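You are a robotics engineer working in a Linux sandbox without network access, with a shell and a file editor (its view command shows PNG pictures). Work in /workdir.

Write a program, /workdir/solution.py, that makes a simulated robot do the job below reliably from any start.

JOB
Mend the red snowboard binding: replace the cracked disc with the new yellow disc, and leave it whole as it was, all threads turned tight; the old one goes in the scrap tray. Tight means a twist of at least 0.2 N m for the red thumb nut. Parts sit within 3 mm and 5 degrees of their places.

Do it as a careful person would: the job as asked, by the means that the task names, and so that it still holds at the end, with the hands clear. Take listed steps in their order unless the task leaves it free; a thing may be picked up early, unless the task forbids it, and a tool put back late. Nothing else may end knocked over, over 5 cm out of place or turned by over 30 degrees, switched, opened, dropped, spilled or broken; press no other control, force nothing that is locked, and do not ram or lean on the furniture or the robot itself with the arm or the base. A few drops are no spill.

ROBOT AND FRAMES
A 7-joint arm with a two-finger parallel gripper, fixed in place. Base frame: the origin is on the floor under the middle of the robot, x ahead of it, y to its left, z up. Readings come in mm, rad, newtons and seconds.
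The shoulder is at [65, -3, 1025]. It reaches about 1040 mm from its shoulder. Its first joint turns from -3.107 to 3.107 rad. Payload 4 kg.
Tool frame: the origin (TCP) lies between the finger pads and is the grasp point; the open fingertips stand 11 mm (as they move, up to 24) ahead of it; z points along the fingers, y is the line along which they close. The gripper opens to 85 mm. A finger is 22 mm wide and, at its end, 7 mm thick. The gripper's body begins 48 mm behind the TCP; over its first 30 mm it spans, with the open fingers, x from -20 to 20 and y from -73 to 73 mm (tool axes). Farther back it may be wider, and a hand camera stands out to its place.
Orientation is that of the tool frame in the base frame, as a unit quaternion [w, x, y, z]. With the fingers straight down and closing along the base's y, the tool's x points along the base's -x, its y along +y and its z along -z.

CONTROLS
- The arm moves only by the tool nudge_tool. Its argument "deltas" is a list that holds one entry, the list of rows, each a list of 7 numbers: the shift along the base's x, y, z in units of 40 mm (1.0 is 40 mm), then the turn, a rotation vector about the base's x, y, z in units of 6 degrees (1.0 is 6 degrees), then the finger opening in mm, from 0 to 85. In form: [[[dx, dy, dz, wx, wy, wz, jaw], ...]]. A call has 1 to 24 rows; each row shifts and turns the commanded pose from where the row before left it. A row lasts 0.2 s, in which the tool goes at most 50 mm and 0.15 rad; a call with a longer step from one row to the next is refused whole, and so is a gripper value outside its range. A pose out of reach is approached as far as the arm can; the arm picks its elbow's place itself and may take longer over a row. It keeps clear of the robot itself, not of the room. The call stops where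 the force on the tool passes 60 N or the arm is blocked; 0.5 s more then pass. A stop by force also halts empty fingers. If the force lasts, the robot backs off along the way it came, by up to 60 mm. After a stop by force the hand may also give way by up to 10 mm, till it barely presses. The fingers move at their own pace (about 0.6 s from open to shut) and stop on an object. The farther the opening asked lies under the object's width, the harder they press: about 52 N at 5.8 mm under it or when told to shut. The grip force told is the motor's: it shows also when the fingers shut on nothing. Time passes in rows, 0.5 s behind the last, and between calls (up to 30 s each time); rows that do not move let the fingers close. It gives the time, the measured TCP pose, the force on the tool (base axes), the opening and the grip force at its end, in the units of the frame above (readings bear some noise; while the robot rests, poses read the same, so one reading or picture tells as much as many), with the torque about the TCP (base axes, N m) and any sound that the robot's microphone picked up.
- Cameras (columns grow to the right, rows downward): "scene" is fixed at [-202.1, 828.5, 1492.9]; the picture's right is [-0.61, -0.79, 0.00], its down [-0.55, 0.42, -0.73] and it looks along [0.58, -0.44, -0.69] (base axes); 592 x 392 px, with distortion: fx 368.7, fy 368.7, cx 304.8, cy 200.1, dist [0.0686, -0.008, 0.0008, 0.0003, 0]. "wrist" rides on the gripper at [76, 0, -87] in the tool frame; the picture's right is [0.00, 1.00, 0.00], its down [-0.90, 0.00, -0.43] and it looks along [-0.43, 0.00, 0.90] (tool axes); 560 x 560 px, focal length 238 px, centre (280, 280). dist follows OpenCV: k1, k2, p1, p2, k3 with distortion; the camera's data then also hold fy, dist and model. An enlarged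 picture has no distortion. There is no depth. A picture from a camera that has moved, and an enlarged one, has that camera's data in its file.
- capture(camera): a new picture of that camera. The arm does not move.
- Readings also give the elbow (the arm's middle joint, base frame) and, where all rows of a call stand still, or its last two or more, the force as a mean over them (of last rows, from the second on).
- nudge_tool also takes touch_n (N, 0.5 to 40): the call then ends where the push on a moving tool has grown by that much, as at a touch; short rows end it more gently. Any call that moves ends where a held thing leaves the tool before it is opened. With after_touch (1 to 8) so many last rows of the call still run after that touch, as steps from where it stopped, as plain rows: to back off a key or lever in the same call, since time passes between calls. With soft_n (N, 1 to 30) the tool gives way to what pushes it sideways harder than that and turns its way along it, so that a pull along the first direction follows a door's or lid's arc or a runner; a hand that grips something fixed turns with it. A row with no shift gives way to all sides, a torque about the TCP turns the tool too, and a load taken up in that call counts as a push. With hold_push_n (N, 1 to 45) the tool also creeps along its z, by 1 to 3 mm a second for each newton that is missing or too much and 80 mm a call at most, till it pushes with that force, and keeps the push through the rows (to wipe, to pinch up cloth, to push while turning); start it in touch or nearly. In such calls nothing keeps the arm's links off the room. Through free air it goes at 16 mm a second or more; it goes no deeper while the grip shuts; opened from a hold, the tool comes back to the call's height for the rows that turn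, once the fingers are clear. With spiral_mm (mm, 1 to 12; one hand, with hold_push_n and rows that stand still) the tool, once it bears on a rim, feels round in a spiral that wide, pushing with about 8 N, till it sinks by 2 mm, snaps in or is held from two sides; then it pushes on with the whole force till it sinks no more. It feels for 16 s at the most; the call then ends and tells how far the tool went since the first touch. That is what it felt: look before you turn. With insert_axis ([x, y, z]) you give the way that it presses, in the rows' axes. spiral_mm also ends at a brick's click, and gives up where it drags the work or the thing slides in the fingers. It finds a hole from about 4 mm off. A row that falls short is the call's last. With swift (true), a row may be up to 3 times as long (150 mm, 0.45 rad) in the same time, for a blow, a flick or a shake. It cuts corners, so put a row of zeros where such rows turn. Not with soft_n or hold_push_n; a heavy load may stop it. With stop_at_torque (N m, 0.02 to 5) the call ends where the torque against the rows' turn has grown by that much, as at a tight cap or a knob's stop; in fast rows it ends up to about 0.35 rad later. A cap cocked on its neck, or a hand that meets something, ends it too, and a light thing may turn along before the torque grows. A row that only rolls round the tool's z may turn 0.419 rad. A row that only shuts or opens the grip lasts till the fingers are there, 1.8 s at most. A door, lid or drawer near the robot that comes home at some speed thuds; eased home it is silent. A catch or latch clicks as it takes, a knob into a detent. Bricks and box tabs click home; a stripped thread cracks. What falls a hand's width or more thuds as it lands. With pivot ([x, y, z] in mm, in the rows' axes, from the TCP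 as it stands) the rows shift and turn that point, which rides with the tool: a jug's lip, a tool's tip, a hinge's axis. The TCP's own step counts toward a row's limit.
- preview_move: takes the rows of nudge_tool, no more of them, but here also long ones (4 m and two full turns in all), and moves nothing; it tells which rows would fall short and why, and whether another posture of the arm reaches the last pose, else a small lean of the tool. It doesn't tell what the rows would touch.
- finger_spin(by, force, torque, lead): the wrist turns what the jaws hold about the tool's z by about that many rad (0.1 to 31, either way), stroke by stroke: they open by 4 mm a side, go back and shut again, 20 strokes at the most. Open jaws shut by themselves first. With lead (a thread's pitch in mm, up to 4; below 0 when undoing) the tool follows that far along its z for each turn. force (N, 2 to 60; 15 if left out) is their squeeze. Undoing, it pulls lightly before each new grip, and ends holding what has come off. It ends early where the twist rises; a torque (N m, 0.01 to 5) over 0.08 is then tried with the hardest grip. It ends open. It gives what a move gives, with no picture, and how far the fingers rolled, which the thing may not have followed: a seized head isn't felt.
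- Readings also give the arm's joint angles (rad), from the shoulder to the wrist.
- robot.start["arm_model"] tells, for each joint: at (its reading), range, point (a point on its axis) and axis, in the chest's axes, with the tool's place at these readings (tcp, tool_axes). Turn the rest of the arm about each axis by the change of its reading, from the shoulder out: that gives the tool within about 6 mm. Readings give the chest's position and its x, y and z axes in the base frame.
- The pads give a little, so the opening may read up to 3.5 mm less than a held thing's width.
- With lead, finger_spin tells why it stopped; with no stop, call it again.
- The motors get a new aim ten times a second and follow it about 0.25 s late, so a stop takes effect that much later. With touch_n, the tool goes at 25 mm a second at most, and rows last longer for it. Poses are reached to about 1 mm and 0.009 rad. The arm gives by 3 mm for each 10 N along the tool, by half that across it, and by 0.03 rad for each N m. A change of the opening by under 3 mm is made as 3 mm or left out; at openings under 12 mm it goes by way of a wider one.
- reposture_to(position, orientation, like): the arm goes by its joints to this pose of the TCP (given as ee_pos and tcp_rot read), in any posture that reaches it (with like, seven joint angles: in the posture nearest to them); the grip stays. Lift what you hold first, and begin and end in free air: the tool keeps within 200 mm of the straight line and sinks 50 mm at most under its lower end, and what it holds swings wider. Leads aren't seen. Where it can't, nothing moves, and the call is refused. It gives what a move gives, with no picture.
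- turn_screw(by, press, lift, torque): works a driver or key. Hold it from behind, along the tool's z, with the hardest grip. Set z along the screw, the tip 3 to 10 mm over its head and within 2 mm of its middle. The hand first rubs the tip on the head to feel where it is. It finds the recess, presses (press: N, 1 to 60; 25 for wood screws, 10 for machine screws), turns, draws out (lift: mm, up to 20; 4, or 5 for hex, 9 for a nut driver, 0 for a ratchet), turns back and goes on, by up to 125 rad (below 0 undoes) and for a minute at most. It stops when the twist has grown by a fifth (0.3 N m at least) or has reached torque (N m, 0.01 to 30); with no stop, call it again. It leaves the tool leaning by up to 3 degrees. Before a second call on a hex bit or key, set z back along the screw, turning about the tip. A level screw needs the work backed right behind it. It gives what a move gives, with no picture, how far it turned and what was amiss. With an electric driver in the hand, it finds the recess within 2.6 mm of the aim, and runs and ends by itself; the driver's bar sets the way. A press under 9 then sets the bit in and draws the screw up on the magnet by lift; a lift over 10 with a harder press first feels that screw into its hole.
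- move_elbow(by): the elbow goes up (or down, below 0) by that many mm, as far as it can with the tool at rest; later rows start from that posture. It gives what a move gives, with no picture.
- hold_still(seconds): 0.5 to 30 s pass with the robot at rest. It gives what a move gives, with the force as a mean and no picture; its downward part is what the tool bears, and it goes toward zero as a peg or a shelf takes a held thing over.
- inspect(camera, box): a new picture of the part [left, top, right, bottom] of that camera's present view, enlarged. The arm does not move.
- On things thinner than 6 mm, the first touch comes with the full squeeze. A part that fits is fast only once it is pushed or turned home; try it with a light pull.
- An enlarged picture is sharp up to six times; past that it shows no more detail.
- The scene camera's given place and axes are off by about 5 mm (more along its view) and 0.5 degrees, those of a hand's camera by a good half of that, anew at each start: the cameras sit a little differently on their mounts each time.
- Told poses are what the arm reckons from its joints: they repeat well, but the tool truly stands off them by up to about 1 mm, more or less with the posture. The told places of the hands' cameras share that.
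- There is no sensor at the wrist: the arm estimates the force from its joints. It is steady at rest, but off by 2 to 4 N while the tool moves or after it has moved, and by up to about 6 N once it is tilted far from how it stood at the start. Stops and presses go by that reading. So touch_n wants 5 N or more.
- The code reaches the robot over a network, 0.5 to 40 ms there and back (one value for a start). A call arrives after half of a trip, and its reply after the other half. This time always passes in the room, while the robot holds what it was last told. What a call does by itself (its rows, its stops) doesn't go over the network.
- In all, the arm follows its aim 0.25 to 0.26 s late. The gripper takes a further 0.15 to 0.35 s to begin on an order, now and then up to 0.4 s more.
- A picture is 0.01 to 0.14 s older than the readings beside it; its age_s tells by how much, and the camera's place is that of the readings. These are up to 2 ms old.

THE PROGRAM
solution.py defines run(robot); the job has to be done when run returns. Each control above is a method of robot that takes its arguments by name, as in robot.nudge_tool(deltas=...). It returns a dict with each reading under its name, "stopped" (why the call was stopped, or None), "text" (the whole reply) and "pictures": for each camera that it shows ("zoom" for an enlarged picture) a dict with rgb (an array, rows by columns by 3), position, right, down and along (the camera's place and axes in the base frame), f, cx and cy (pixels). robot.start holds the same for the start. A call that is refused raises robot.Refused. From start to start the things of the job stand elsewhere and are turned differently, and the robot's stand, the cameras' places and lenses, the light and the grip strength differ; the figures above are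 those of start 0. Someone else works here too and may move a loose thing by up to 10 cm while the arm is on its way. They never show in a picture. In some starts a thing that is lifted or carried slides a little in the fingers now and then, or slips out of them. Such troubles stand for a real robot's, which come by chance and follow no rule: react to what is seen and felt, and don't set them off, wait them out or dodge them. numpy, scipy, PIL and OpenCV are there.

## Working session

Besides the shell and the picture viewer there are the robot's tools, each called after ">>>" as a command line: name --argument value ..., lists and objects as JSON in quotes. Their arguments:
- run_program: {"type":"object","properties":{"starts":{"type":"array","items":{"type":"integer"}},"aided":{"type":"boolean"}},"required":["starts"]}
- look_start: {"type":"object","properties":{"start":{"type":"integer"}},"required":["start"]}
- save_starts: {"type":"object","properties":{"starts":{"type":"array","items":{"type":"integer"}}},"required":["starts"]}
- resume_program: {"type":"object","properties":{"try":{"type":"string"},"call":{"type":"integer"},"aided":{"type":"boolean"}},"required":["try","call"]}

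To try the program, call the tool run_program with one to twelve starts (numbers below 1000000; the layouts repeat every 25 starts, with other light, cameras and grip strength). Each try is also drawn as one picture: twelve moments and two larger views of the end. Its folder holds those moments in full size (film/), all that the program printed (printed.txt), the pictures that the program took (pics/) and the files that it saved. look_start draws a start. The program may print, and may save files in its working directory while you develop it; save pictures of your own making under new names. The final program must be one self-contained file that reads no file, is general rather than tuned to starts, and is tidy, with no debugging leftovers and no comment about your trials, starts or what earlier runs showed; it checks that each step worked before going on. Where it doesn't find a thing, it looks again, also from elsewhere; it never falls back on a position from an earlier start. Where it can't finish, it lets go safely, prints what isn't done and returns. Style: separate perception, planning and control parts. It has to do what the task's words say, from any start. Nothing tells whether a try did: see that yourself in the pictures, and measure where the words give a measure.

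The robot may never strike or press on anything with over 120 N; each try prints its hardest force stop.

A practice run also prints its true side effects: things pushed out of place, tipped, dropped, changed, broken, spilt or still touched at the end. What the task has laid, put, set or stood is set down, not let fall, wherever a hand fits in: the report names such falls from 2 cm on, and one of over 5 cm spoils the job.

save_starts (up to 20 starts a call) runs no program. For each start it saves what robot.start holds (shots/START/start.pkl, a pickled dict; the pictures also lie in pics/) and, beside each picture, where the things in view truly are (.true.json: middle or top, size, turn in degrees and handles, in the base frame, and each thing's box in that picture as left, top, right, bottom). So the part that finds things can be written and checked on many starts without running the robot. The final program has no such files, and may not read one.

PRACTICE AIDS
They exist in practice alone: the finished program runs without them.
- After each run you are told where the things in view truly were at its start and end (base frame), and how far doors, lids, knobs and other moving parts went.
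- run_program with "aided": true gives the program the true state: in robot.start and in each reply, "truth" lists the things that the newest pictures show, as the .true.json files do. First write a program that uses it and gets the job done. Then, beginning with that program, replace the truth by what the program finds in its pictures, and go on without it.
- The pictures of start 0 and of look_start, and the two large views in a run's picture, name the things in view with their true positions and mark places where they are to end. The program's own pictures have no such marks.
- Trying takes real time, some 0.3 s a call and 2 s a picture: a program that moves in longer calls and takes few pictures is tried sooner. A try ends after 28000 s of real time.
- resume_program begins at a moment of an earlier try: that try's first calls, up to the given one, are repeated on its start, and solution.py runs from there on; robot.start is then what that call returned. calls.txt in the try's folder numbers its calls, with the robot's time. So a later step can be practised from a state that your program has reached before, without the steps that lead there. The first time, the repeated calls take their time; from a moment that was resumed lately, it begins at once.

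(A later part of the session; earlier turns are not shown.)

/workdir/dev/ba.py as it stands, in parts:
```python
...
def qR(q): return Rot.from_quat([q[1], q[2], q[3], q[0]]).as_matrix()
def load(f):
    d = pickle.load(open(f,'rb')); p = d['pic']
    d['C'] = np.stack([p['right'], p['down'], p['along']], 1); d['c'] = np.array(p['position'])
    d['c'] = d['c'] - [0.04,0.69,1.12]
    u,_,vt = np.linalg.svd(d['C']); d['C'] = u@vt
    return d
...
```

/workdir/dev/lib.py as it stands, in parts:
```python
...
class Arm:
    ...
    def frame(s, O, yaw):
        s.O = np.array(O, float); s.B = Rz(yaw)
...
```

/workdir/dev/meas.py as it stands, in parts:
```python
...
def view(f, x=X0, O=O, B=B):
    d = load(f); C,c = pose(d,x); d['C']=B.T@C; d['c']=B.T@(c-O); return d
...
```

View /workdir/pics/m.png

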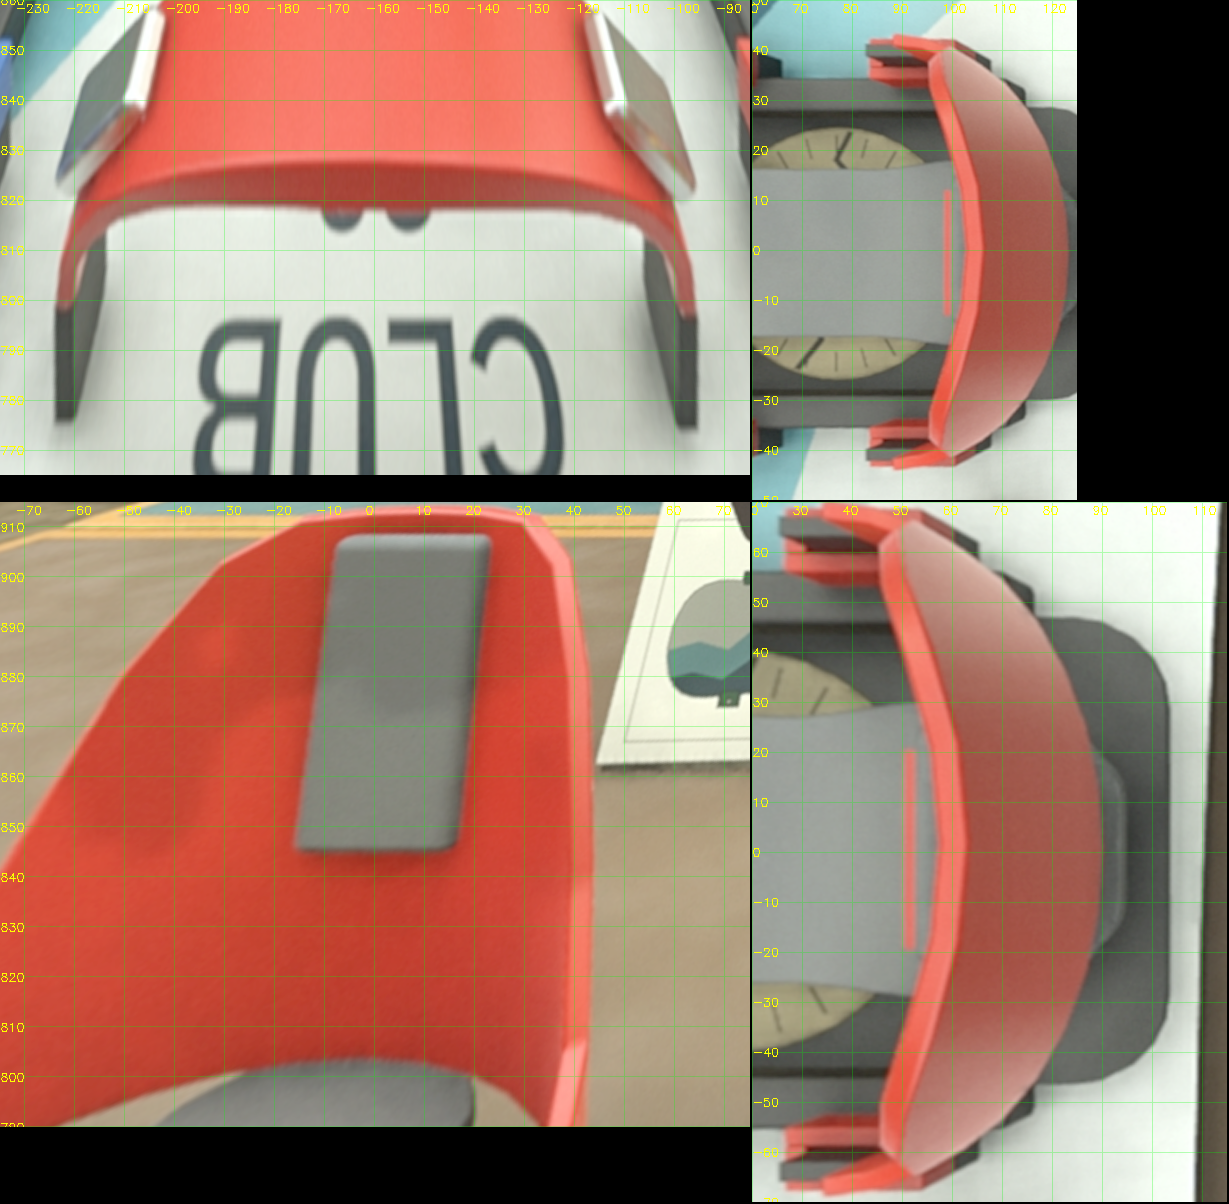

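```bash
mkdir -p /workdir/src && cd /workdir && cat > src/a_head.py <<'EOF'
"""Replace the cracked disc of the red snowboard binding by the yellow one.

Lengths are in mm, angles in degrees, poses are 4 x 4 matrices.  The bench frame has its origin
on the board's top under the middle of the disc, x toward the heel, y toward the nose and z up.
Each part is modelled in that frame as it sits in the whole binding, so "in place" is the identity.
"""
import cv2
import numpy as np
from scipy.spatial.transform import Rotation


class Trouble(Exception):
    """A step did not work and could not be put right."""


# ================================================================ geometry

def shift(x=0.0, y=0.0, z=0.0):
    pose = np.eye(4)
    pose[:3, 3] = x, y, z
    return pose


def spin(vector):
    """Rotation by a rotation vector given in degrees."""
    pose = np.eye(4)
    pose[:3, :3] = cv2.Rodrigues(np.radians(np.array(vector, float)))[0]
    return pose


def rot_x(angle):
    return spin((angle, 0, 0))


def rot_y(angle):
    return spin((0, angle, 0))


def rot_z(angle):
    return spin((0, 0, angle))


def inv(pose):
    return np.linalg.inv(pose)


def apply(pose, points):
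    return np.asarray(points, float) @ pose[:3, :3].T + pose[:3, 3]


def about(point, turn):
    """The rotation `turn` made about a point."""
    return shift(*point) @ turn @ shift(*-np.asarray(point, float))


def rotvec(pose):
    return Rotation.from_matrix(pose[:3, :3]).as_rotvec(degrees=True)


def length(vector):
    return float(np.linalg.norm(vector))


def unit(vectors):
    vectors = np.asarray(vectors, float)
    return vectors / np.maximum(np.linalg.norm(vectors, axis=-1, keepdims=True), 1e-9)


def heading(vector):
    return float(np.degrees(np.arctan2(vector[1], vector[0])))


def tilt_of(pose):
    return float(np.degrees(np.arccos(np.clip(pose[2, 2], -1, 1))))


def wrap(angle, period=360):
    return (angle + period / 2) % period - period / 2


EOF
cat > src/b_mesh.py <<'EOF'
# ================================================================ shapes of the parts

OPEN_AIR, RED, YELLOW, BEIGE, DARK, GREY, METAL, SLOT, HAND = range(9)


class Mesh:
    """Closed triangle surfaces with a material for each triangle, and their edges."""

    def __init__(self, solids):
        points, faces, materials = [], [], []
        count = 0
        for solid_points, solid_faces, material in solids:
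            points.append(solid_points)
            faces.append(solid_faces + count)
            materials.append(np.full(len(solid_faces), material))
            count += len(solid_points)
        self.points = np.vstack(points)
        self.faces = np.vstack(faces)
        self.materials = np.concatenate(materials)
        sides = np.sort(self.faces[:, [0, 1, 1, 2, 2, 0]].reshape(-1, 2), axis=1)
        order = np.lexsort(sides.T)
        self.edges = sides[order[::2]]
        self.edge_faces = order.reshape(-1, 2) // 3
        self.middle = (self.points.min(0) + self.points.max(0)) / 2
        self.radius = float(np.linalg.norm(self.points - self.middle, axis=1).max())


def loft(rings, material):
    """The solid through a series of convex rings with equally many corners."""
    rings = np.asarray(rings, float)
    count, corners = rings.shape[:2]
    index = np.arange(count * corners).reshape(count, corners)
    after = np.roll(index, -1, axis=1)
    faces = [np.stack([index[:-1], after[:-1], after[1:]], -1).reshape(-1, 3),
             np.stack([index[:-1], after[1:], index[1:]], -1).reshape(-1, 3)]
    for k in range(1, corners - 1):
        faces.append([index[0, [0, k + 1, k]], index[-1, [0, k, k + 1]]])
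    faces = np.vstack(faces)
    points = rings.reshape(-1, 3)
    if np.linalg.det(points[faces]).sum() < 0:
        faces = faces[:, ::-1]
    return points, faces, material


def prism(outline, bottom, top, material, pose=np.eye(4)):
    return loft([apply(pose, [(x, y, z) for x, y in outline]) for z in (bottom, top)], material)


def block(x, y, half_x, half_y, bottom, top, material, pose=np.eye(4)):
    outline = [(x + i * half_x, y + j * half_y) for i, j in ((-1, -1), (1, -1), (1, 1), (-1, 1))]
    return prism(outline, bottom, top, material, pose)


def rounded(x, y, half_x, half_y, radius, steps=6):
    """Outline of a rectangle with round corners."""
    outline = []
    for quarter, (i, j) in enumerate(((1, 1), (-1, 1), (-1, -1), (1, -1))):
        for angle in np.radians(90 * quarter + 90 * (np.arange(steps) + 0.5) / steps):
            outline.append((x + i * (half_x - radius) + radius * np.cos(angle),
                            y + j * (half_y - radius) + radius * np.sin(angle)))
    return outline


def circle(x, radius, steps=6):
    return rounded(x, 0, radius, radius, radius, steps)


EOF
cat > dev/shapes.py <<'EOF'
# parametric shapes for offline fitting
import numpy as np
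from scipy.interpolate import CubicSpline
PSI=np.radians([0,12,24,36,48,60,72,90])
PAR=dict(
 sock=[-35,40,62.5,13.7,6.5,18,33], slot=[9.5,2.7], tab=[9,2.2,18,46],
 plate=[4,90,52,22], rail=[3,61,53.5,5.2,17.5], peg=[-64,68,4,10.5,14,1.8],
 hb_bx=list(48+42*np.cos(PSI)), hb_by=list(64.5*np.sin(PSI[1:])), hb_z0=[35.3],
 hb_tx=[106,105,102,96,85,72,63,50], hb_ty=[13,26,37,48,56,61,64.5], hb_tz=[137,137,135.5,127,100,64,58,57], hb_t=[4],
 pad=[91.5,73,130,15,4,9],
 st_y=[16.7,32,45.6,56,62.3,64.7], st_z=[95,93.3,88.4,80.6,70.5,58.7,46], st_w=[22,21.5,20,17.5,14.5,11.5,9], st_t=[4.4],
 buckle=[55,73,7.5,12,3.3,52],
 fb_x=[-84,-68,-44,-14,32,60,81,93], fb_w=[23,38,38,27,27,31,28,12], fb_z=[28,33.7], stripe=[-69,8,52,1.5,20],
 fb_toe=[-65,13,22], fb_heel=[69,12,22],
 disc=[44,5,8,38], bar=[40,15,16.5], hole=[25,3.3], nut=[12.3,10,3], stud=[2.6,23])
def build(S,p):
    globals().update({k:getattr(S,k) for k in dir(S) if not k.startswith('_')})
    M={}
    x0,x1,y,hx,hy,z0,z1=p['sock']; s=[]
    for x in (x0,x1):
        for j in (-1,1):
            s+=[block(x,j*y,hx,hy,z0,z1,RED),block(x,j*y,*p['slot'],z1-1,z1+.05,SLOT),block(x,j*y,hx,hy,5,z0,DARK)]
    c,hx,hy,r=p['plate']; s.append(prism(rounded(c,0,hx,hy,r,4),0,5,DARK))
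    c,hx,yy,hy,zt=p['rail']; s+=[block(c,j*yy,hx,hy,5,zt,DARK) for j in (-1,1)]
    a,b,r,za,zb,r2=p['peg']
    for x in (a,b): s.append(loft([[(u,v,z) for u,v in circle(x,rr,3)] for z,rr in ((5,r),(za,r),(zb,r2))],RED))
    M['base']=s
    tabs=lambda x:[block(x,j*y,*p['tab'],DARK) for j in (-1,1)]
    mir=lambda v,sg=1:np.r_[sg*np.array(v[:0:-1]),v]
    bot=np.c_[mir(p['hb_bx']),mir([0]+list(p['hb_by']),-1),np.full(15,p['hb_z0'][0])]
    top=np.c_[mir(p['hb_tx']),mir([0]+list(p['hb_ty']),-1),mir(p['hb_tz'])]
    t=np.gradient(bot,axis=0); n=unit(np.c_[-t[:,1],t[:,0],0*t[:,0]])*p['hb_t'][0]
    x,za,zb,hy,th,lean=p['pad']
    M['highback']=[loft(np.stack([bot,top,top+n,bot+n],1),RED),block(-th/2,0,th/2,hy,0,zb-za,GREY,shift(x,0,za)@rot_y(lean))]+tabs(x1)
    k=np.arange(-6,7); u=np.linspace(-6,6,25)
    yy,zz,ww=[CubicSpline(k,v)(u) for v in (mir([0]+list(p['st_y']),-1),mir(p['st_z']),mir(p['st_w']))]
    c=np.c_[np.full(25,x0),yy,zz]; t=np.gradient(c,axis=0); n=unit(np.c_[0*yy,t[:,2],-t[:,1]])*p['st_t'][0]; w=np.c_[ww,0*ww,0*ww]
    by,bz,hx,hl,ht,ang=p['buckle']
    M['strap']=[loft(np.stack([c-w,c+w,c+w+n,c-w+n],1),RED)]+[block(0,0,hx,hl,-ht,ht,METAL,shift(x0,j*by,bz)@rot_x(-j*ang)) for j in (-1,1)]+tabs(x0)
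    za,zb=p['fb_z']; a,d,b,hx,hy=p['stripe']
    M['footbed']=[loft([[(x,-w,za),(x,w,za),(x,w,zb),(x,-w,zb)] for x,w in zip(p['fb_x'],p['fb_w'])],GREY)]+[block(x,0,hx,hy,zb-1,34,RED) for x in (a,a+d,a+2*d,b,b+d)]+[block(v[0],0,v[1],v[2],5,za,GREY) for v in (p['fb_toe'],p['fb_heel'])]
    r,za,zb,r2=p['disc']; hx,hy,zt=p['bar']; h,hr=p['hole']
    for name,m in (('new',YELLOW),('old',BEIGE)):
        M[name]=[prism(circle(0,r,10),za,zb,m),prism(circle(0,r2),0.5,za,m),prism(rounded(0,0,hx,hy,hy),zb,zt,m)]+[prism(circle(j*h,hr,3),zt-1,zt+.05,DARK) for j in (-1,1)]
    r,hh,hr=p['nut']
    M['nut']=[prism(circle(0,r),0,hh,RED),prism(circle(0,hr,3),-.05,hh+.05,SLOT)]
    M['studs']=[prism(circle(j*h,p['stud'][0],3),0,p['stud'][1],METAL) for j in (-1,1)]
    return M
EOF
cat > src/d_vision.py <<'EOF'
# ================================================================ perception: pictures and model fits

HUES = {RED: 3, YELLOW: 4, BEIGE: 5}


def hue_scores(rgb):
    """How red, yellow and beige each pixel is, from 0 to 1."""
    r, g, b = np.moveaxis(rgb, -1, 0)
    red = (r - g - np.abs(g - b)) / (r + 25)
    yellow = (g - b - 0.6 * np.abs(r - g)) / (np.maximum(r, g) + 25)
    beige = np.minimum(yellow * 2.2, (0.42 - yellow) * 4)
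    return np.clip(np.dstack([red / 0.45, (yellow - 0.1) / 0.25, beige / 0.35]), 0, 1)


class View:
    """A picture with its pinhole camera; `tool` and `jaw` tell where the hand stood in it."""

    def __init__(self, picture, pose, balance=(1, 1, 1), tool=None, jaw=None):
        self.pose, self.tool, self.jaw = pose, tool, jaw
        self.f = float(picture["f"])
        self.centre = np.array([picture["cx"], picture["cy"]], float) - 0.5
        rgb = np.asarray(picture["rgb"])[..., :3]
        if picture.get("dist") is not None:
            lens = np.array([[self.f, 0, self.centre[0]], [0, picture.get("fy", self.f), self.centre[1]], [0, 0, 1]])
            plain = lens.copy()
            plain[1, 1] = self.f
            rgb = cv2.undistort(rgb, lens, np.array(picture["dist"], float), None, plain)
        rgb = cv2.GaussianBlur(rgb.astype(np.float32), (0, 0), 0.6) * np.float32(balance)
        self.image = np.dstack([rgb, hue_scores(rgb)]).astype(np.float32)
        self.size = np.array(rgb.shape[1::-1])

    def hue(self, material):
        return self.image[..., HUES[material]]

    def pixels(self, local):
        """Pixels of points given in the camera's frame."""
        return local[..., :2] / np.maximum(local[..., 2:], 1e-3) * self.f + self.centre

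    def project(self, points):
        return self.pixels(apply(inv(self.pose), points))

    def rays(self, pixels):
        flat = (np.asarray(pixels, float) - self.centre) / self.f
        return np.concatenate([flat, np.ones(flat.shape[:-1] + (1,))], -1)

    def on_level(self, pixels, z):
        """Where the pixels' rays meet the level z."""
        rays = self.rays(pixels) @ self.pose[:3, :3].T
        return self.pose[:3, 3] + rays * (z - self.pose[2, 3]) / np.minimum(rays[..., 2:], -1e-3)

    def holds(self, pixels, margin=0):
        return np.all((pixels >= margin) & (pixels <= self.size - 1 - margin), axis=-1)

    def sample(self, pixels):
        """Colour and hue scores at an array (n, m, 2) of pixel places."""
        where = np.asarray(pixels, np.float32)
        return np.dstack([cv2.remap(part, where, None, cv2.INTER_LINEAR, borderMode=cv2.BORDER_REPLICATE)
                          for part in (self.image[..., :3], self.image[..., 3:])])

    def hand(self):
        return [] if self.tool is None else [(hand_mesh(round(self.jaw)), self.tool)]


class Cover:
    """Tells which surface of a set of placed meshes a camera's rays meet first."""

    def __init__(self, view, bodies):
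        corners, materials = [np.zeros((0, 3, 3))], [np.zeros(0, int)]
        for mesh, pose in list(bodies) + view.hand():
            triangles = apply(inv(view.pose) @ pose, mesh.points)[mesh.faces]
            facing = np.linalg.det(triangles) < -1e-6
            corners.append(triangles[facing])
            materials.append(mesh.materials[facing])
        corners = np.concatenate(corners)
        self.view = view
        self.materials = np.append(np.concatenate(materials), OPEN_AIR)
        self.walls = np.cross(corners, np.roll(corners, -1, axis=1)).astype(np.float32)
        self.volumes = np.linalg.det(corners).astype(np.float32)

    def first(self, pixels):
        """Depth and material of the nearest surface at each pixel."""
        rays = self.view.rays(pixels).astype(np.float32)
        a, b, c = (rays @ self.walls[:, k].T for k in range(3))
        depth = np.full((len(rays), len(self.materials)), 1e6, np.float32)
        depth[:, -1] = 1e5
        row, face = np.nonzero((a <= 0) & (b <= 0) & (c <= 0))
        depth[row, face] = self.volumes[face] / np.minimum(a[row, face] + b[row, face] + c[row, face], -1e-6)
        nearest = depth.argmin(1)
        return depth[np.arange(len(rays)), nearest], self.materials[nearest]


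class Outline:
    """Points on the visible contours of one placed mesh, and the picture's edges next to them."""

    def __init__(self, view, mesh, pose, cover, spacing=4.0):
        local = apply(inv(view.pose) @ pose, mesh.points)
        facing = np.linalg.det(local[mesh.faces]) < 0
        pair = facing[mesh.edge_faces]
        chosen = (pair[:, 0] != pair[:, 1]) & (local[mesh.edges, 2].min(1) > 15)
        edges = mesh.edges[chosen]
        faces = np.where(pair[chosen, 0], mesh.edge_faces[chosen, 0], mesh.edge_faces[chosen, 1])
        flat = view.pixels(local)
        along = flat[edges[:, 1]] - flat[edges[:, 0]]
        normals = unit(along[:, ::-1] * (1, -1))
        inward = flat[mesh.faces[faces]].mean(1) - flat[edges[:, 0]]
        normals *= np.where((normals * inward).sum(1) > 0, -1, 1)[:, None]
        ends = np.concatenate([[0], np.cumsum(np.minimum(np.linalg.norm(along, axis=1), 600))])
        marks = np.arange(spacing / 2, ends[-1], max(spacing, ends[-1] / 900))
        which = np.searchsorted(ends, marks) - 1
        share = ((marks - ends[which]) / np.diff(ends)[which])[:, None]
        seen = local[edges[which, 0]] * (1 - share) + local[edges[which, 1]] * share
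        pixels, normals = view.pixels(seen), normals[which]
        outside = cover.first(pixels + 2.5 * normals)
        keep = (view.holds(pixels, 4) & (cover.first(pixels)[0] > seen[:, 2] - 0.7)
                & (outside[1] != HAND) & (outside[1] != mesh.materials[faces[which]])
                & ((outside[0] > seen[:, 2] - 8) | (outside[1] == OPEN_AIR)))
        self.view, self.ends, self.share = view, edges[which][keep], share[keep]
        self.points = mesh.points[self.ends[:, 0]] * (1 - self.share) + mesh.points[self.ends[:, 1]] * self.share
        self.pixels, self.normals = pixels[keep], normals[keep]
        self.inside, self.outside = mesh.materials[faces[which]][keep], outside[1][keep]
        self.hued = np.isin(self.inside, list(HUES)) | np.isin(self.outside, list(HUES))
        self.hued &= self.inside != SLOT
        self.found = np.zeros(len(self.points), bool)
        self.targets = self.pixels

    def search(self, reach):
        """Find each point's edge within `reach` pixels: by hue where a side has one, else by contrast."""
        if not len(self.points):
            return self
        step = 0.5 if reach <= 8 else 1.0
        gap = 2
        offsets = np.arange(-round(reach / step) - 3 * gap, round(reach / step) + 3 * gap + 1) * step
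        line = self.pixels[:, None] + self.normals[:, None] * offsets[:, None]
        across = self.normals[:, None, ::-1] * (1, -1)
        profile = sum(self.view.sample(line + k * across) for k in (-1.2, 0, 1.2)) / 3
        contrast = np.linalg.norm(profile[:, gap:-3 * gap, :3] - profile[:, 3 * gap:-gap, :3], axis=2)
        drop = profile[:, :-4 * gap] - profile[:, 4 * gap:]
        offsets = offsets[2 * gap:-2 * gap]
        strength = contrast / (25 + 0.3 * profile[:, 2 * gap:-2 * gap, :3].max(2))
        for side, sign in ((self.outside, -1), (self.inside, 1)):
            for material, channel in HUES.items():
                rows = self.hued & (side == material)
                strength[rows] = sign * drop[rows, :, channel]
        rows = np.arange(len(strength))
        best = (strength * np.exp(-0.5 * (offsets / reach) ** 2)).argmax(1)
        near = np.abs(offsets - offsets[best, None]) <= 1.6
        peak = np.where(near, contrast, 0).argmax(1)
        inner = np.clip(peak, 1, len(offsets) - 2)
        before, top, after = (contrast[rows, inner + k] for k in (-1, 0, 1))
        fraction = np.clip(0.5 * (after - before) / np.maximum(2 * top - before - after, 1e-3), -1, 1)
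        self.targets = self.pixels + self.normals * (offsets[inner] + fraction * step)[:, None]
        self.found = (strength[rows, best] > 0.2) & (peak == inner) & (self.hued | (reach <= 4))
        return self

    def misses(self, in_camera):
        """Pixel distances to the found edges if the mesh has this pose in the camera's frame."""
        return ((self.view.pixels(apply(in_camera, self.points)) - self.targets) * self.normals).sum(1)


def solve(residuals, values, spread, scale, rounds=3):
    """Robust Gauss-Newton; `spread` is how far each unknown is expected to lie from zero."""
    values, prior = np.array(values, float), np.diag(1 / np.square(spread))
    for _ in range(rounds):
        now = residuals(values)
        slopes = np.stack([(residuals(values + 0.01 * axis) - now) / 0.01 for axis in np.eye(len(values))], 1)
        weights = 1 / (1 + (now / scale) ** 2) / max(scale, 1.5) ** 2
        values -= np.linalg.solve(slopes.T @ (slopes * weights[:, None]) + prior,
                                  slopes.T @ (weights * now) + prior @ values)
    return values


EOF
cat > src/c_hand.py <<'EOF'
def tip_reach(jaw):
    """How far the fingertips stand ahead of the TCP at this opening."""
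    return 11 + 57.15 * (np.sqrt(1 - (jaw / 114.3 - 0.094) ** 2) - 0.76)


def hand_mesh(jaw):
    """A generous outline of the gripper in the tool frame, to tell what it hides."""
    y, z = jaw / 2, tip_reach(jaw)
    solids = [block(0, 0, 24, 40, -100, -47, HAND)]
    for side in (-1, 1):
        solids.append(block(0, side * (y + 4), 12, 4.5, z - 39, z + 1, HAND))
        links = [(z - 6, 9, y + 6, y + 14), (z - 28, 15, y + 5, y + 23), (z - 38, 21, y + 4, y + 34),
                 (-62, 21, min(y + 4, 5), max(y + 36, 62)), (-100, 21, 5, 75)]
        solids.append(loft([[(-x, side * a, h), (x, side * a, h), (x, side * b, h), (-x, side * b, h)]
                            for h, x, a, b in links], HAND))
    return Mesh(solids)


EOF
cat > dev/core.py <<'EOF'
import sys, types, glob, pickle
sys.path.insert(0,'/workdir/dev')
import numpy as np, cv2
np.set_printoptions(suppress=True, precision=2, linewidth=200)
S=types.ModuleType('S')
exec(compile(''.join(open(f).read() for f in sorted(glob.glob('/workdir/src/*.py'))),'S','exec'),S.__dict__)
def draw(view, bodies, scale=1, outl=None, hand=False):
    im=(255*(np.clip(view.image[...,:3],0,255)/255)**.75).astype(np.uint8)
    im=cv2.resize(im,None,fx=scale,fy=scale,interpolation=cv2.INTER_CUBIC)
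    cov=S.Cover(view,bodies)
    for m,p in bodies:
        o=S.Outline(view,m,p,cov)
        for q,h in zip(o.pixels,o.hued): cv2.circle(im,tuple(((q+.5)*scale-.5).round().astype(int).tolist()),1 if scale>1 else 0,(0,255,0) if h else (0,255,255),-1)
    if hand:
        g=np.stack(np.meshgrid(np.arange(0,560,5),np.arange(0,560,5)),-1).reshape(-1,2)
        for q in g[cov.first(g)[1]==S.HAND]: cv2.circle(im,tuple((q*scale).astype(int).tolist()),0,(255,0,255),-1)
    return im
def sheet(ims, cols=3, f='/workdir/pics/m.png'):
    h=max(i.shape[0] for i in ims); w=max(i.shape[1] for i in ims)
    W=np.zeros((h*((len(ims)+cols-1)//cols),w*cols,3),np.uint8)
    for k,i in enumerate(ims): W[(k//cols)*h:(k//cols)*h+i.shape[0],(k%cols)*w:(k%cols)*w+i.shape[1]]=i
    cv2.imwrite(f,W[...,::-1])
EOF
cat > dev/fitshape.py <<'EOF'
from core import *
import meas, shapes, json, os
I=np.eye(4)
def mkview(f,jaw=85):
    d=meas.view(f); P=np.eye(4); P[:3,:3]=d['C']; P[:3,3]=d['c']-[0,0,772]
    T=np.eye(4); T[:3,:3]=meas.B.T@meas.qR(d['q']); T[:3,3]=meas.B.T@(d['ee']-meas.O)-[0,0,772]
    return S.View(d['pic'],P,tool=T,jaw=jaw)
# poses: name -> (initial, free axes)
POSES=dict(home=(I,[]),sp=(S.shift(85.3,-160,-18),[0,1,5]),hp=(S.shift(-152.7,-160,-35.3),[0,1,2,5]),fp=(S.shift(0,135.6,-5),[0,1,5]),
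  n0=(S.shift(25,0,16.5),[]),n1=(S.shift(-25,0,16.5),[]),yel=(S.shift(193,170,-32.5)@S.rot_z(105),[0,1,5]),held=(S.shift(0,0,76),[0,1,2,3,4,5]))
whole=[('base','home'),('old','home'),('nut','n0'),('nut','n1')]
SC=[]
for k in range(14): SC.append((f'runs/004_start0/v{k}z.pkl',whole+[('footbed','home'),('highback','home'),('strap','home')],85))
for k in range(4): SC.append((f'runs/007_start0/strap{k}.pkl',[('strap','sp'),('highback','home'),('base','home'),('footbed','home')],85))
for k in range(5): SC.append((f'runs/007_start0/hb{k}.pkl',whole+[('footbed','home'),('highback','home'),('strap','sp')],85))
for k in range(4): SC.append((f'runs/007_start0/hp{k}.pkl',[('highback','hp'),('strap','sp')],85))
for k in range(4): SC.append((f'runs/007_start0/fb{k}.pkl',whole+[('footbed','home'),('highback','hp'),('strap','sp')],85))
for k in range(5): SC.append((f'runs/007_start0/nut{k}.pkl',whole+[('footbed','fp'),('highback','hp'),('strap','sp')],85))
for k in range(2): SC.append((f'runs/010_start0/yel{k}.pkl',[('new','yel')],85))
SC.append(('runs/010_start0/d2z.pkl',[('old','held')],30))
V=[mkview(f,j) for f,b,j in SC]; V0=[v.pose.copy() for v in V]
st=pickle.load(open('dev/shape.pkl','rb')) if os.path.exists('dev/shape.pkl') else dict(p={k:np.array(v,float) for k,v in shapes.PAR.items()},pose={k:np.zeros(6) for k in POSES},view=np.zeros((len(V),6)))
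def tw(x): return S.shift(*x[:3])@S.spin(x[3:])
def P(n,x=None): return POSES[n][0]@tw(st['pose'][n] if x is None else x)
def meshes(p): return {k:S.Mesh(v) for k,v in shapes.build(S,p).items()}
def pts(p): return {k:np.vstack([s[0] for s in v]) for k,v in shapes.build(S,p).items()}
def setviews():
    for k,v in enumerate(V): v.pose=V0[k]@tw(st['view'][k])
setviews()
def step(reach,scale,views=True):
    M=meshes(st['p']); obs=[]
    for k,(f,b,j) in enumerate(SC):
        cov=S.Cover(V[k],[(M[m],P(n)) for m,n in b])
        for m,n in b:
            o=S.Outline(V[k],M[m],P(n),cov).search(reach)
            if o.found.any(): obs.append((k,m,n,o))
    def r1(ob,PT,vp=None,pp=None):
        k,m,n,o=ob; X=PT[m][o.ends[:,0]]*(1-o.share)+PT[m][o.ends[:,1]]*o.share
        T=S.inv(V[k].pose if vp is None else vp)@(P(n) if pp is None else pp)
        return ((V[k].pixels(S.apply(T,X))-o.targets)*o.normals).sum(1)[o.found]
    PT=pts(st['p']); R=[r1(ob,PT) for ob in obs]; r=np.concatenate(R); cols=[]; names=[]; prior=[]; cur=[]
    for key in st['p']:
        for i in range(len(st['p'][key])):
            q={a:b.copy() for a,b in st['p'].items()}; q[key][i]+=.01; Q=pts(q); ch={m for m in Q if abs(Q[m]-PT[m]).max()>0}
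            cols.append(np.concatenate([(r1(ob,Q)-x)/.01 if ob[1] in ch else 0*x for ob,x in zip(obs,R)])); names.append(('p',key,i)); prior.append(1.5 if key[:2] in('hb','st','fb','pa','bu') else .4); cur.append(st['p'][key][i]-shapes.PAR[key][i])
    for n in POSES:
        for i in POSES[n][1]:
            pp=P(n,st['pose'][n]+.01*np.eye(6)[i]); cols.append(np.concatenate([(r1(ob,PT,pp=pp)-x)/.01 if ob[2]==n else 0*x for ob,x in zip(obs,R)])); names.append(('pose',n,i)); prior.append(3); cur.append(st['pose'][n][i])
    for k in range(len(V)):
        for i in range(6):
            vp=V0[k]@tw(st['view'][k]+.01*np.eye(6)[i]); cols.append(np.concatenate([(r1(ob,PT,vp=vp)-x)/.01 if ob[0]==k else 0*x for ob,x in zip(obs,R)])); names.append(('view',k,i)); prior.append(.15 if i<3 else .03); cur.append(st['view'][k][i])
    J=np.stack(cols,1).astype(np.float32); w=1/(1+(r/scale)**2)/4; Pm=np.diag(1/np.array(prior)**2)
    d=-np.linalg.solve(J.T@(J*w[:,None].astype(np.float32))+Pm,J.T@(w*r)+Pm@np.array(cur))
    for (a,b,i),x in zip(names,d): st[a][b][i]+=x
    setviews()
    print(reach,len(r),'med',np.median(abs(r)).round(3),{m:np.median(abs(np.concatenate([x for ob,x in zip(obs,R) if ob[1]==m]))).round(2).item() for m in {ob[1] for ob in obs}})
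def show(ks,scale=1,hand=False):
    M=meshes(st['p']); sheet([draw(V[k],[(M[m],P(n)) for m,n in SC[k][1]],scale,hand=hand) for k in ks],3 if scale==1 else 2)
if __name__=='__main__':
    for reach,scale in [(12,4),(10,3),(8,2),(6,2),(4,1.5),(4,1),(4,1),(3,.7),(3,.7)]: step(reach,scale)
    pickle.dump(st,open('dev/shape.pkl','wb'))
    for k,v in st['p'].items(): print(k,v.round(1).tolist())
    print({k:v.round(1).tolist() for k,v in st['pose'].items()}, st['view'].mean(0), st['view'].std(0))
    show([13,3,25,17,32,38],hand=True)
EOF
time python3 dev/fitshape.py
```

```text
12 20101 med 1.606 {'highback': 2.0, 'nut': 1.14, 'old': 1.0, 'strap': 2.42, 'footbed': 1.33, 'base': 1.1, 'new': 3.0}
10 20841 med 0.513 {'highback': 0.56, 'nut': 0.6, 'old': 0.49, 'strap': 0.9, 'footbed': 0.17, 'base': 0.39, 'new': 0.61}
8 20771 med 0.441 {'highback': 0.43, 'nut': 0.54, 'old': 0.43, 'strap': 0.72, 'footbed': 0.2, 'base': 0.41, 'new': 0.26}
6 20825 med 0.42 {'highback': 0.4, 'nut': 0.58, 'old': 0.36, 'strap': 0.7, 'footbed': 0.18, 'base': 0.41, 'new': 0.19}
4 29411 med 0.494 {'highback': 0.41, 'nut': 0.59, 'old': 0.34, 'strap': 0.63, 'footbed': 0.41, 'base': 0.57, 'new': 0.19}
4 29478 med 0.418 {'highback': 0.4, 'nut': 0.56, 'old': 0.34, 'strap': 0.57, 'footbed': 0.36, 'base': 0.4, 'new': 0.2}
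4 29607 med 0.397 {'highback': 0.39, 'nut': 0.56, 'old': 0.35, 'strap': 0.53, 'footbed': 0.35, 'base': 0.37, 'new': 0.19}
3 29448 med 0.38 {'highback': 0.39, 'nut': 0.55, 'old': 0.35, 'strap': 0.5, 'footbed': 0.32, 'base': 0.36, 'new': 0.19}
3 29467 med 0.377 {'highback': 0.38, 'nut': 0.53, 'old': 0.35, 'strap': 0.5, 'footbed': 0.32, 'base': 0.36, 'new': 0.19}
sock [-34.8, 39.3, 62.5, 13.8, 6.3, 17.8, 32.8]
slot [9.7, 2.6]
tab [8.8, 1.8, 18.2, 44.2]
plate [4.2, 90.4, 52.3, 21.2]
rail [2.2, 61.5, 53.8, 5.7, 17.0]
peg [-64.2, 68.2, 4.0, 10.6, 14.0, 1.9]
hb_bx [90.4, 89.4, 86.7, 81.8, 75.7, 68.2, 58.8, 46.8]
hb_by [12.7, 25.8, 37.8, 47.9, 55.7, 61.8, 64.2]
hb_z0 [35.5]
hb_tx [106.4, 105.2, 101.8, 94.5, 83.9, 68.4, 62.4, 45.8]
hb_ty [12.7, 24.7, 36.7, 47.1, 57.4, 60.5, 64.7]
hb_tz [136.6, 136.6, 136.2, 128.4, 105.9, 67.8, 58.2, 55.8]
hb_t [3.9]
pad [92.3, 74.3, 132.6, 15.2, 4.1, 9.2]
st_y [16.5, 31.8, 44.6, 54.9, 62.2, 64.5]
st_z [93.9, 92.4, 87.8, 80.6, 70.9, 57.5, 44.3]
st_w [22.2, 21.2, 18.8, 15.6, 12.5, 9.5, 8.7]
st_t [7.1]
buckle [55.9, 73.9, 6.8, 11.3, 2.3, 49.1]
fb_x [-83.4, -69.4, -44.8, -14.5, 30.0, 59.1, 82.2, 92.8]
fb_w [23.6, 37.6, 37.7, 26.4, 26.4, 30.4, 27.8, 12.6]
fb_z [28.9, 33.9]
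stripe [-68.3, 8.0, 51.8, 1.6, 20.1]
fb_toe [-67.0, 13.6, 21.8]
fb_heel [68.3, 12.8, 21.7]
disc [43.9, 5.3, 7.7, 38.0]
bar [40.4, 15.3, 17.1]
hole [25.0, 3.4]
nut [12.0, 10.0, 3.2]
stud [2.6, 23.0]
{'home': [0.0, 0.0, 0.0, 0.0, 0.0, 0.0], 'sp': [0.0, -0.7, 0.0, 0.0, 0.0, -0.4], 'hp': [-0.1, 0.5, 0.5, 0.0, 0.0, -0.1], 'fp': [-0.7, -0.1, 0.0, 0.0, 0.0, -0.2], 'n0': [0.0, 0.0, 0.0, 0.0, 0.0, 0.0], 'n1': [0.0, 0.0, 0.0, 0.0, 0.0, 0.0], 'yel': [1.6, -0.0, 0.0, 0.0, 0.0, 0.0], 'held': [0.9, 0.5, 0.2, 0.0, -0.1, -0.2]} [ 0.021  0.027  0.024 -0.003  0.007 -0.   ] [0.152 0.153 0.08  0.027 0.026 0.01 ]
real	0m38.529s
user	1m1.103s
sys	0m2.264s
```

View /workdir/pics/m.png

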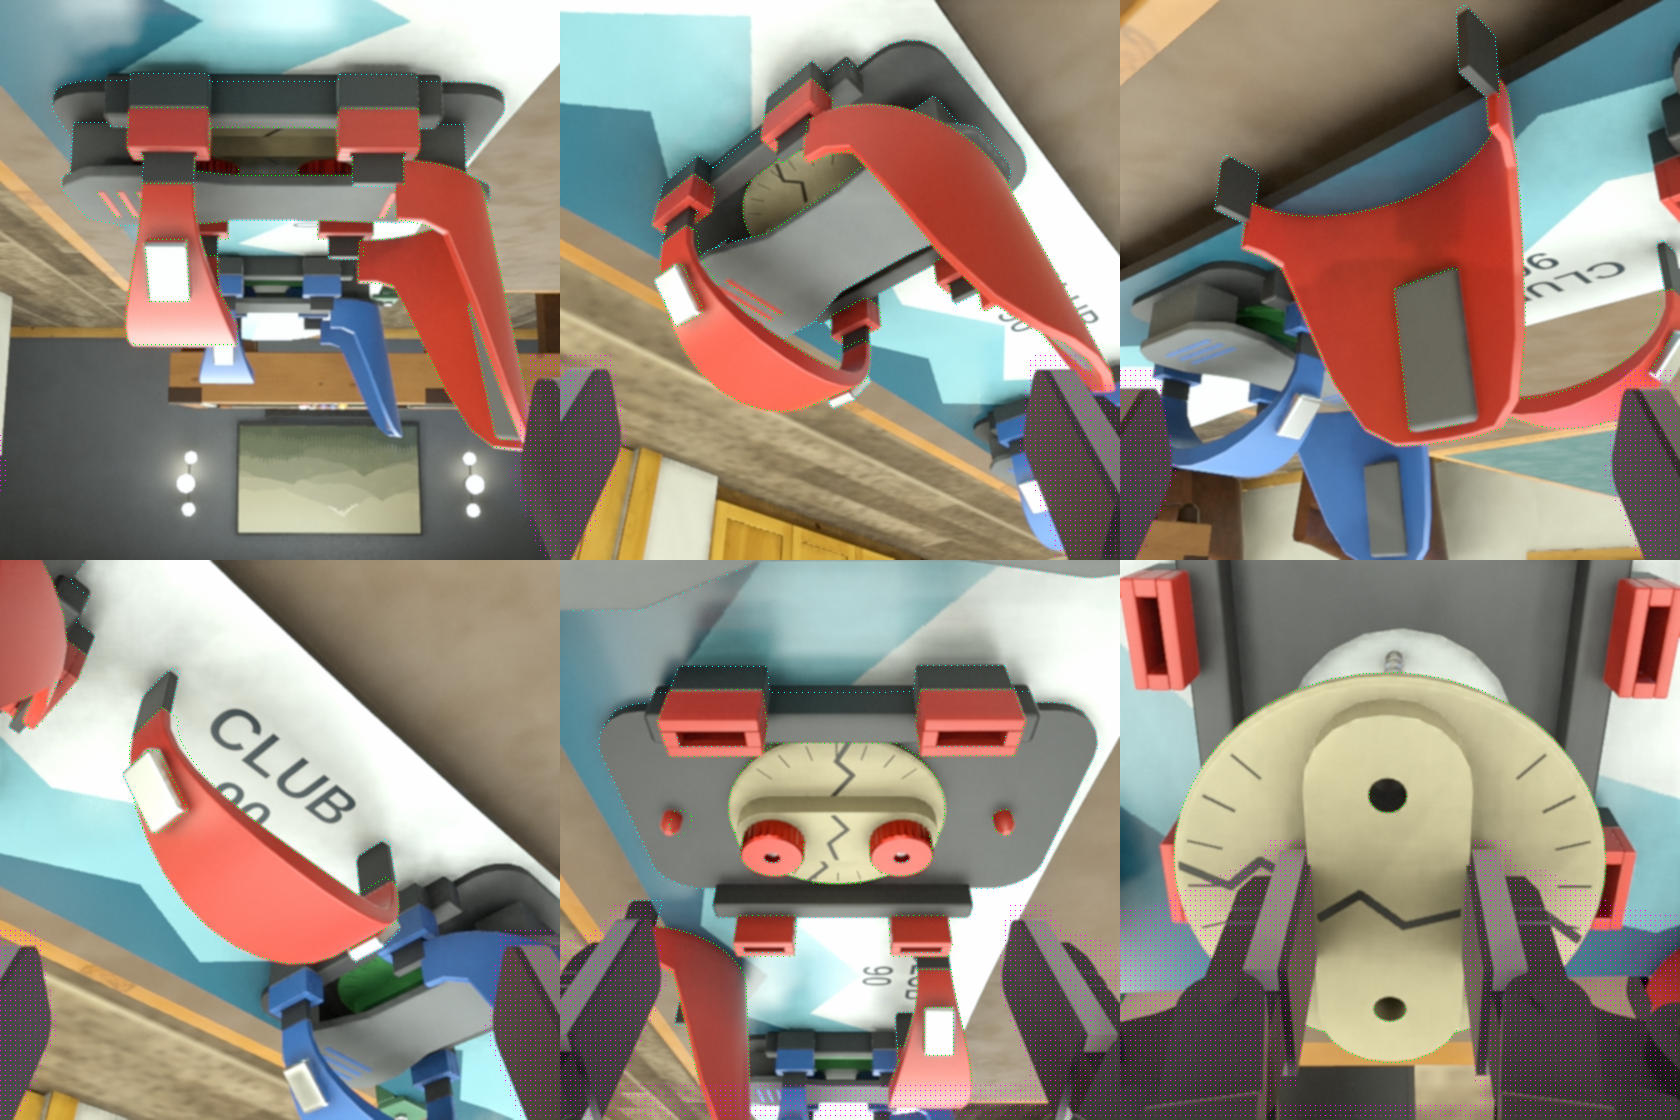

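```bash
cd /workdir; ls -la . src dev runs 2>/dev/null | head -100; wc -l src/* dev/*.py
```

```text
.:
total 40
drwxr-xr-x  8 agent agent 4096 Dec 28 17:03 .
drwxr-xr-x 22 root  root  4096 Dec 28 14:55 ..
drwxr-xr-x  2 agent agent 4096 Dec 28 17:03 dev
drwxr-xr-x  2 agent agent 4096 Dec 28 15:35 pics
drwxr-xr-x 12 agent agent 4096 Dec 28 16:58 runs
drwxr-xr-x 15 agent agent 4096 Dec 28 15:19 shots
-rw-r--r--  1 agent agent 6326 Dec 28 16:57 solution.py
drwxr-xr-x  2 agent agent 4096 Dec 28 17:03 src
drwxr-xr-x  3 agent agent 4096 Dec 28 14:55 start0

dev:
total 64
drwxr-xr-x 2 agent agent 4096 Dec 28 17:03 .
drwxr-xr-x 8 agent agent 4096 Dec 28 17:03 ..
-rw-r--r-- 1 agent agent  176 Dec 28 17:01 X0.npy
-rw-r--r-- 1 agent agent 2733 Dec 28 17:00 ba.py
-rw-r--r-- 1 agent agent 1288 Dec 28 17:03 core.py
-rw-r--r-- 1 agent agent  910 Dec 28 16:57 e1.py
-rw-r--r-- 1 agent agent 4869 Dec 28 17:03 fitshape.py
-rw-r--r-- 1 agent agent 5416 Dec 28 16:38 lib.py
-rw-r--r-- 1 agent agent 2223 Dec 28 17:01 meas.py
-rw-r--r-- 1 agent agent  359 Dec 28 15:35 mont.py
-rw-r--r-- 1 agent agent 4997 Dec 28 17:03 shape.pkl
-rw-r--r-- 1 agent agent 3301 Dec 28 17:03 shapes.py

runs:
total 48
drwxr-xr-x 12 agent agent 4096 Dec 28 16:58 .
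drwxr-xr-x  8 agent agent 4096 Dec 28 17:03 ..
drwxr-xr-x  4 agent agent 4096 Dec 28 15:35 002_start0
drwxr-xr-x  4 agent agent 4096 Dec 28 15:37 003_start0
drwxr-xr-x  4 agent agent 4096 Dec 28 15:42 004_start0
drwxr-xr-x  4 agent agent 4096 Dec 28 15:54 005_start0
drwxr-xr-x  4 agent agent 4096 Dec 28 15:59 006_start0
drwxr-xr-x  4 agent agent 4096 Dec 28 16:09 007_start0
drwxr-xr-x  4 agent agent 4096 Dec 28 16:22 008_start0
drwxr-xr-x  4 agent agent 4096 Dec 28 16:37 009_start0
drwxr-xr-x  4 agent agent 4096 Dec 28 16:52 010_start0
drwxr-xr-x  4 agent agent 4096 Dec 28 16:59 011_start0

src:
total 32
drwxr-xr-x 2 agent agent 4096 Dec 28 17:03 .
drwxr-xr-x 8 agent agent 4096 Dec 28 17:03 ..
-rw-r--r-- 1 agent agent 1900 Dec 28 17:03 a_head.py
-rw-r--r-- 1 agent agent 2770 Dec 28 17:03 b_mesh.py
-rw-r--r-- 1 agent agent  835 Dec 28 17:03 c_hand.py
-rw-r--r-- 1 agent agent 8984 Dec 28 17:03 d_vision.py
   80 src/a_head.py
   67 src/b_mesh.py
   18 src/c_hand.py
  171 src/d_vision.py
   54 dev/ba.py
   22 dev/core.py
   14 dev/e1.py
   64 dev/fitshape.py
  108 dev/lib.py
   39 dev/meas.py
    8 dev/mont.py
   48 dev/shapes.py
  693 total
```

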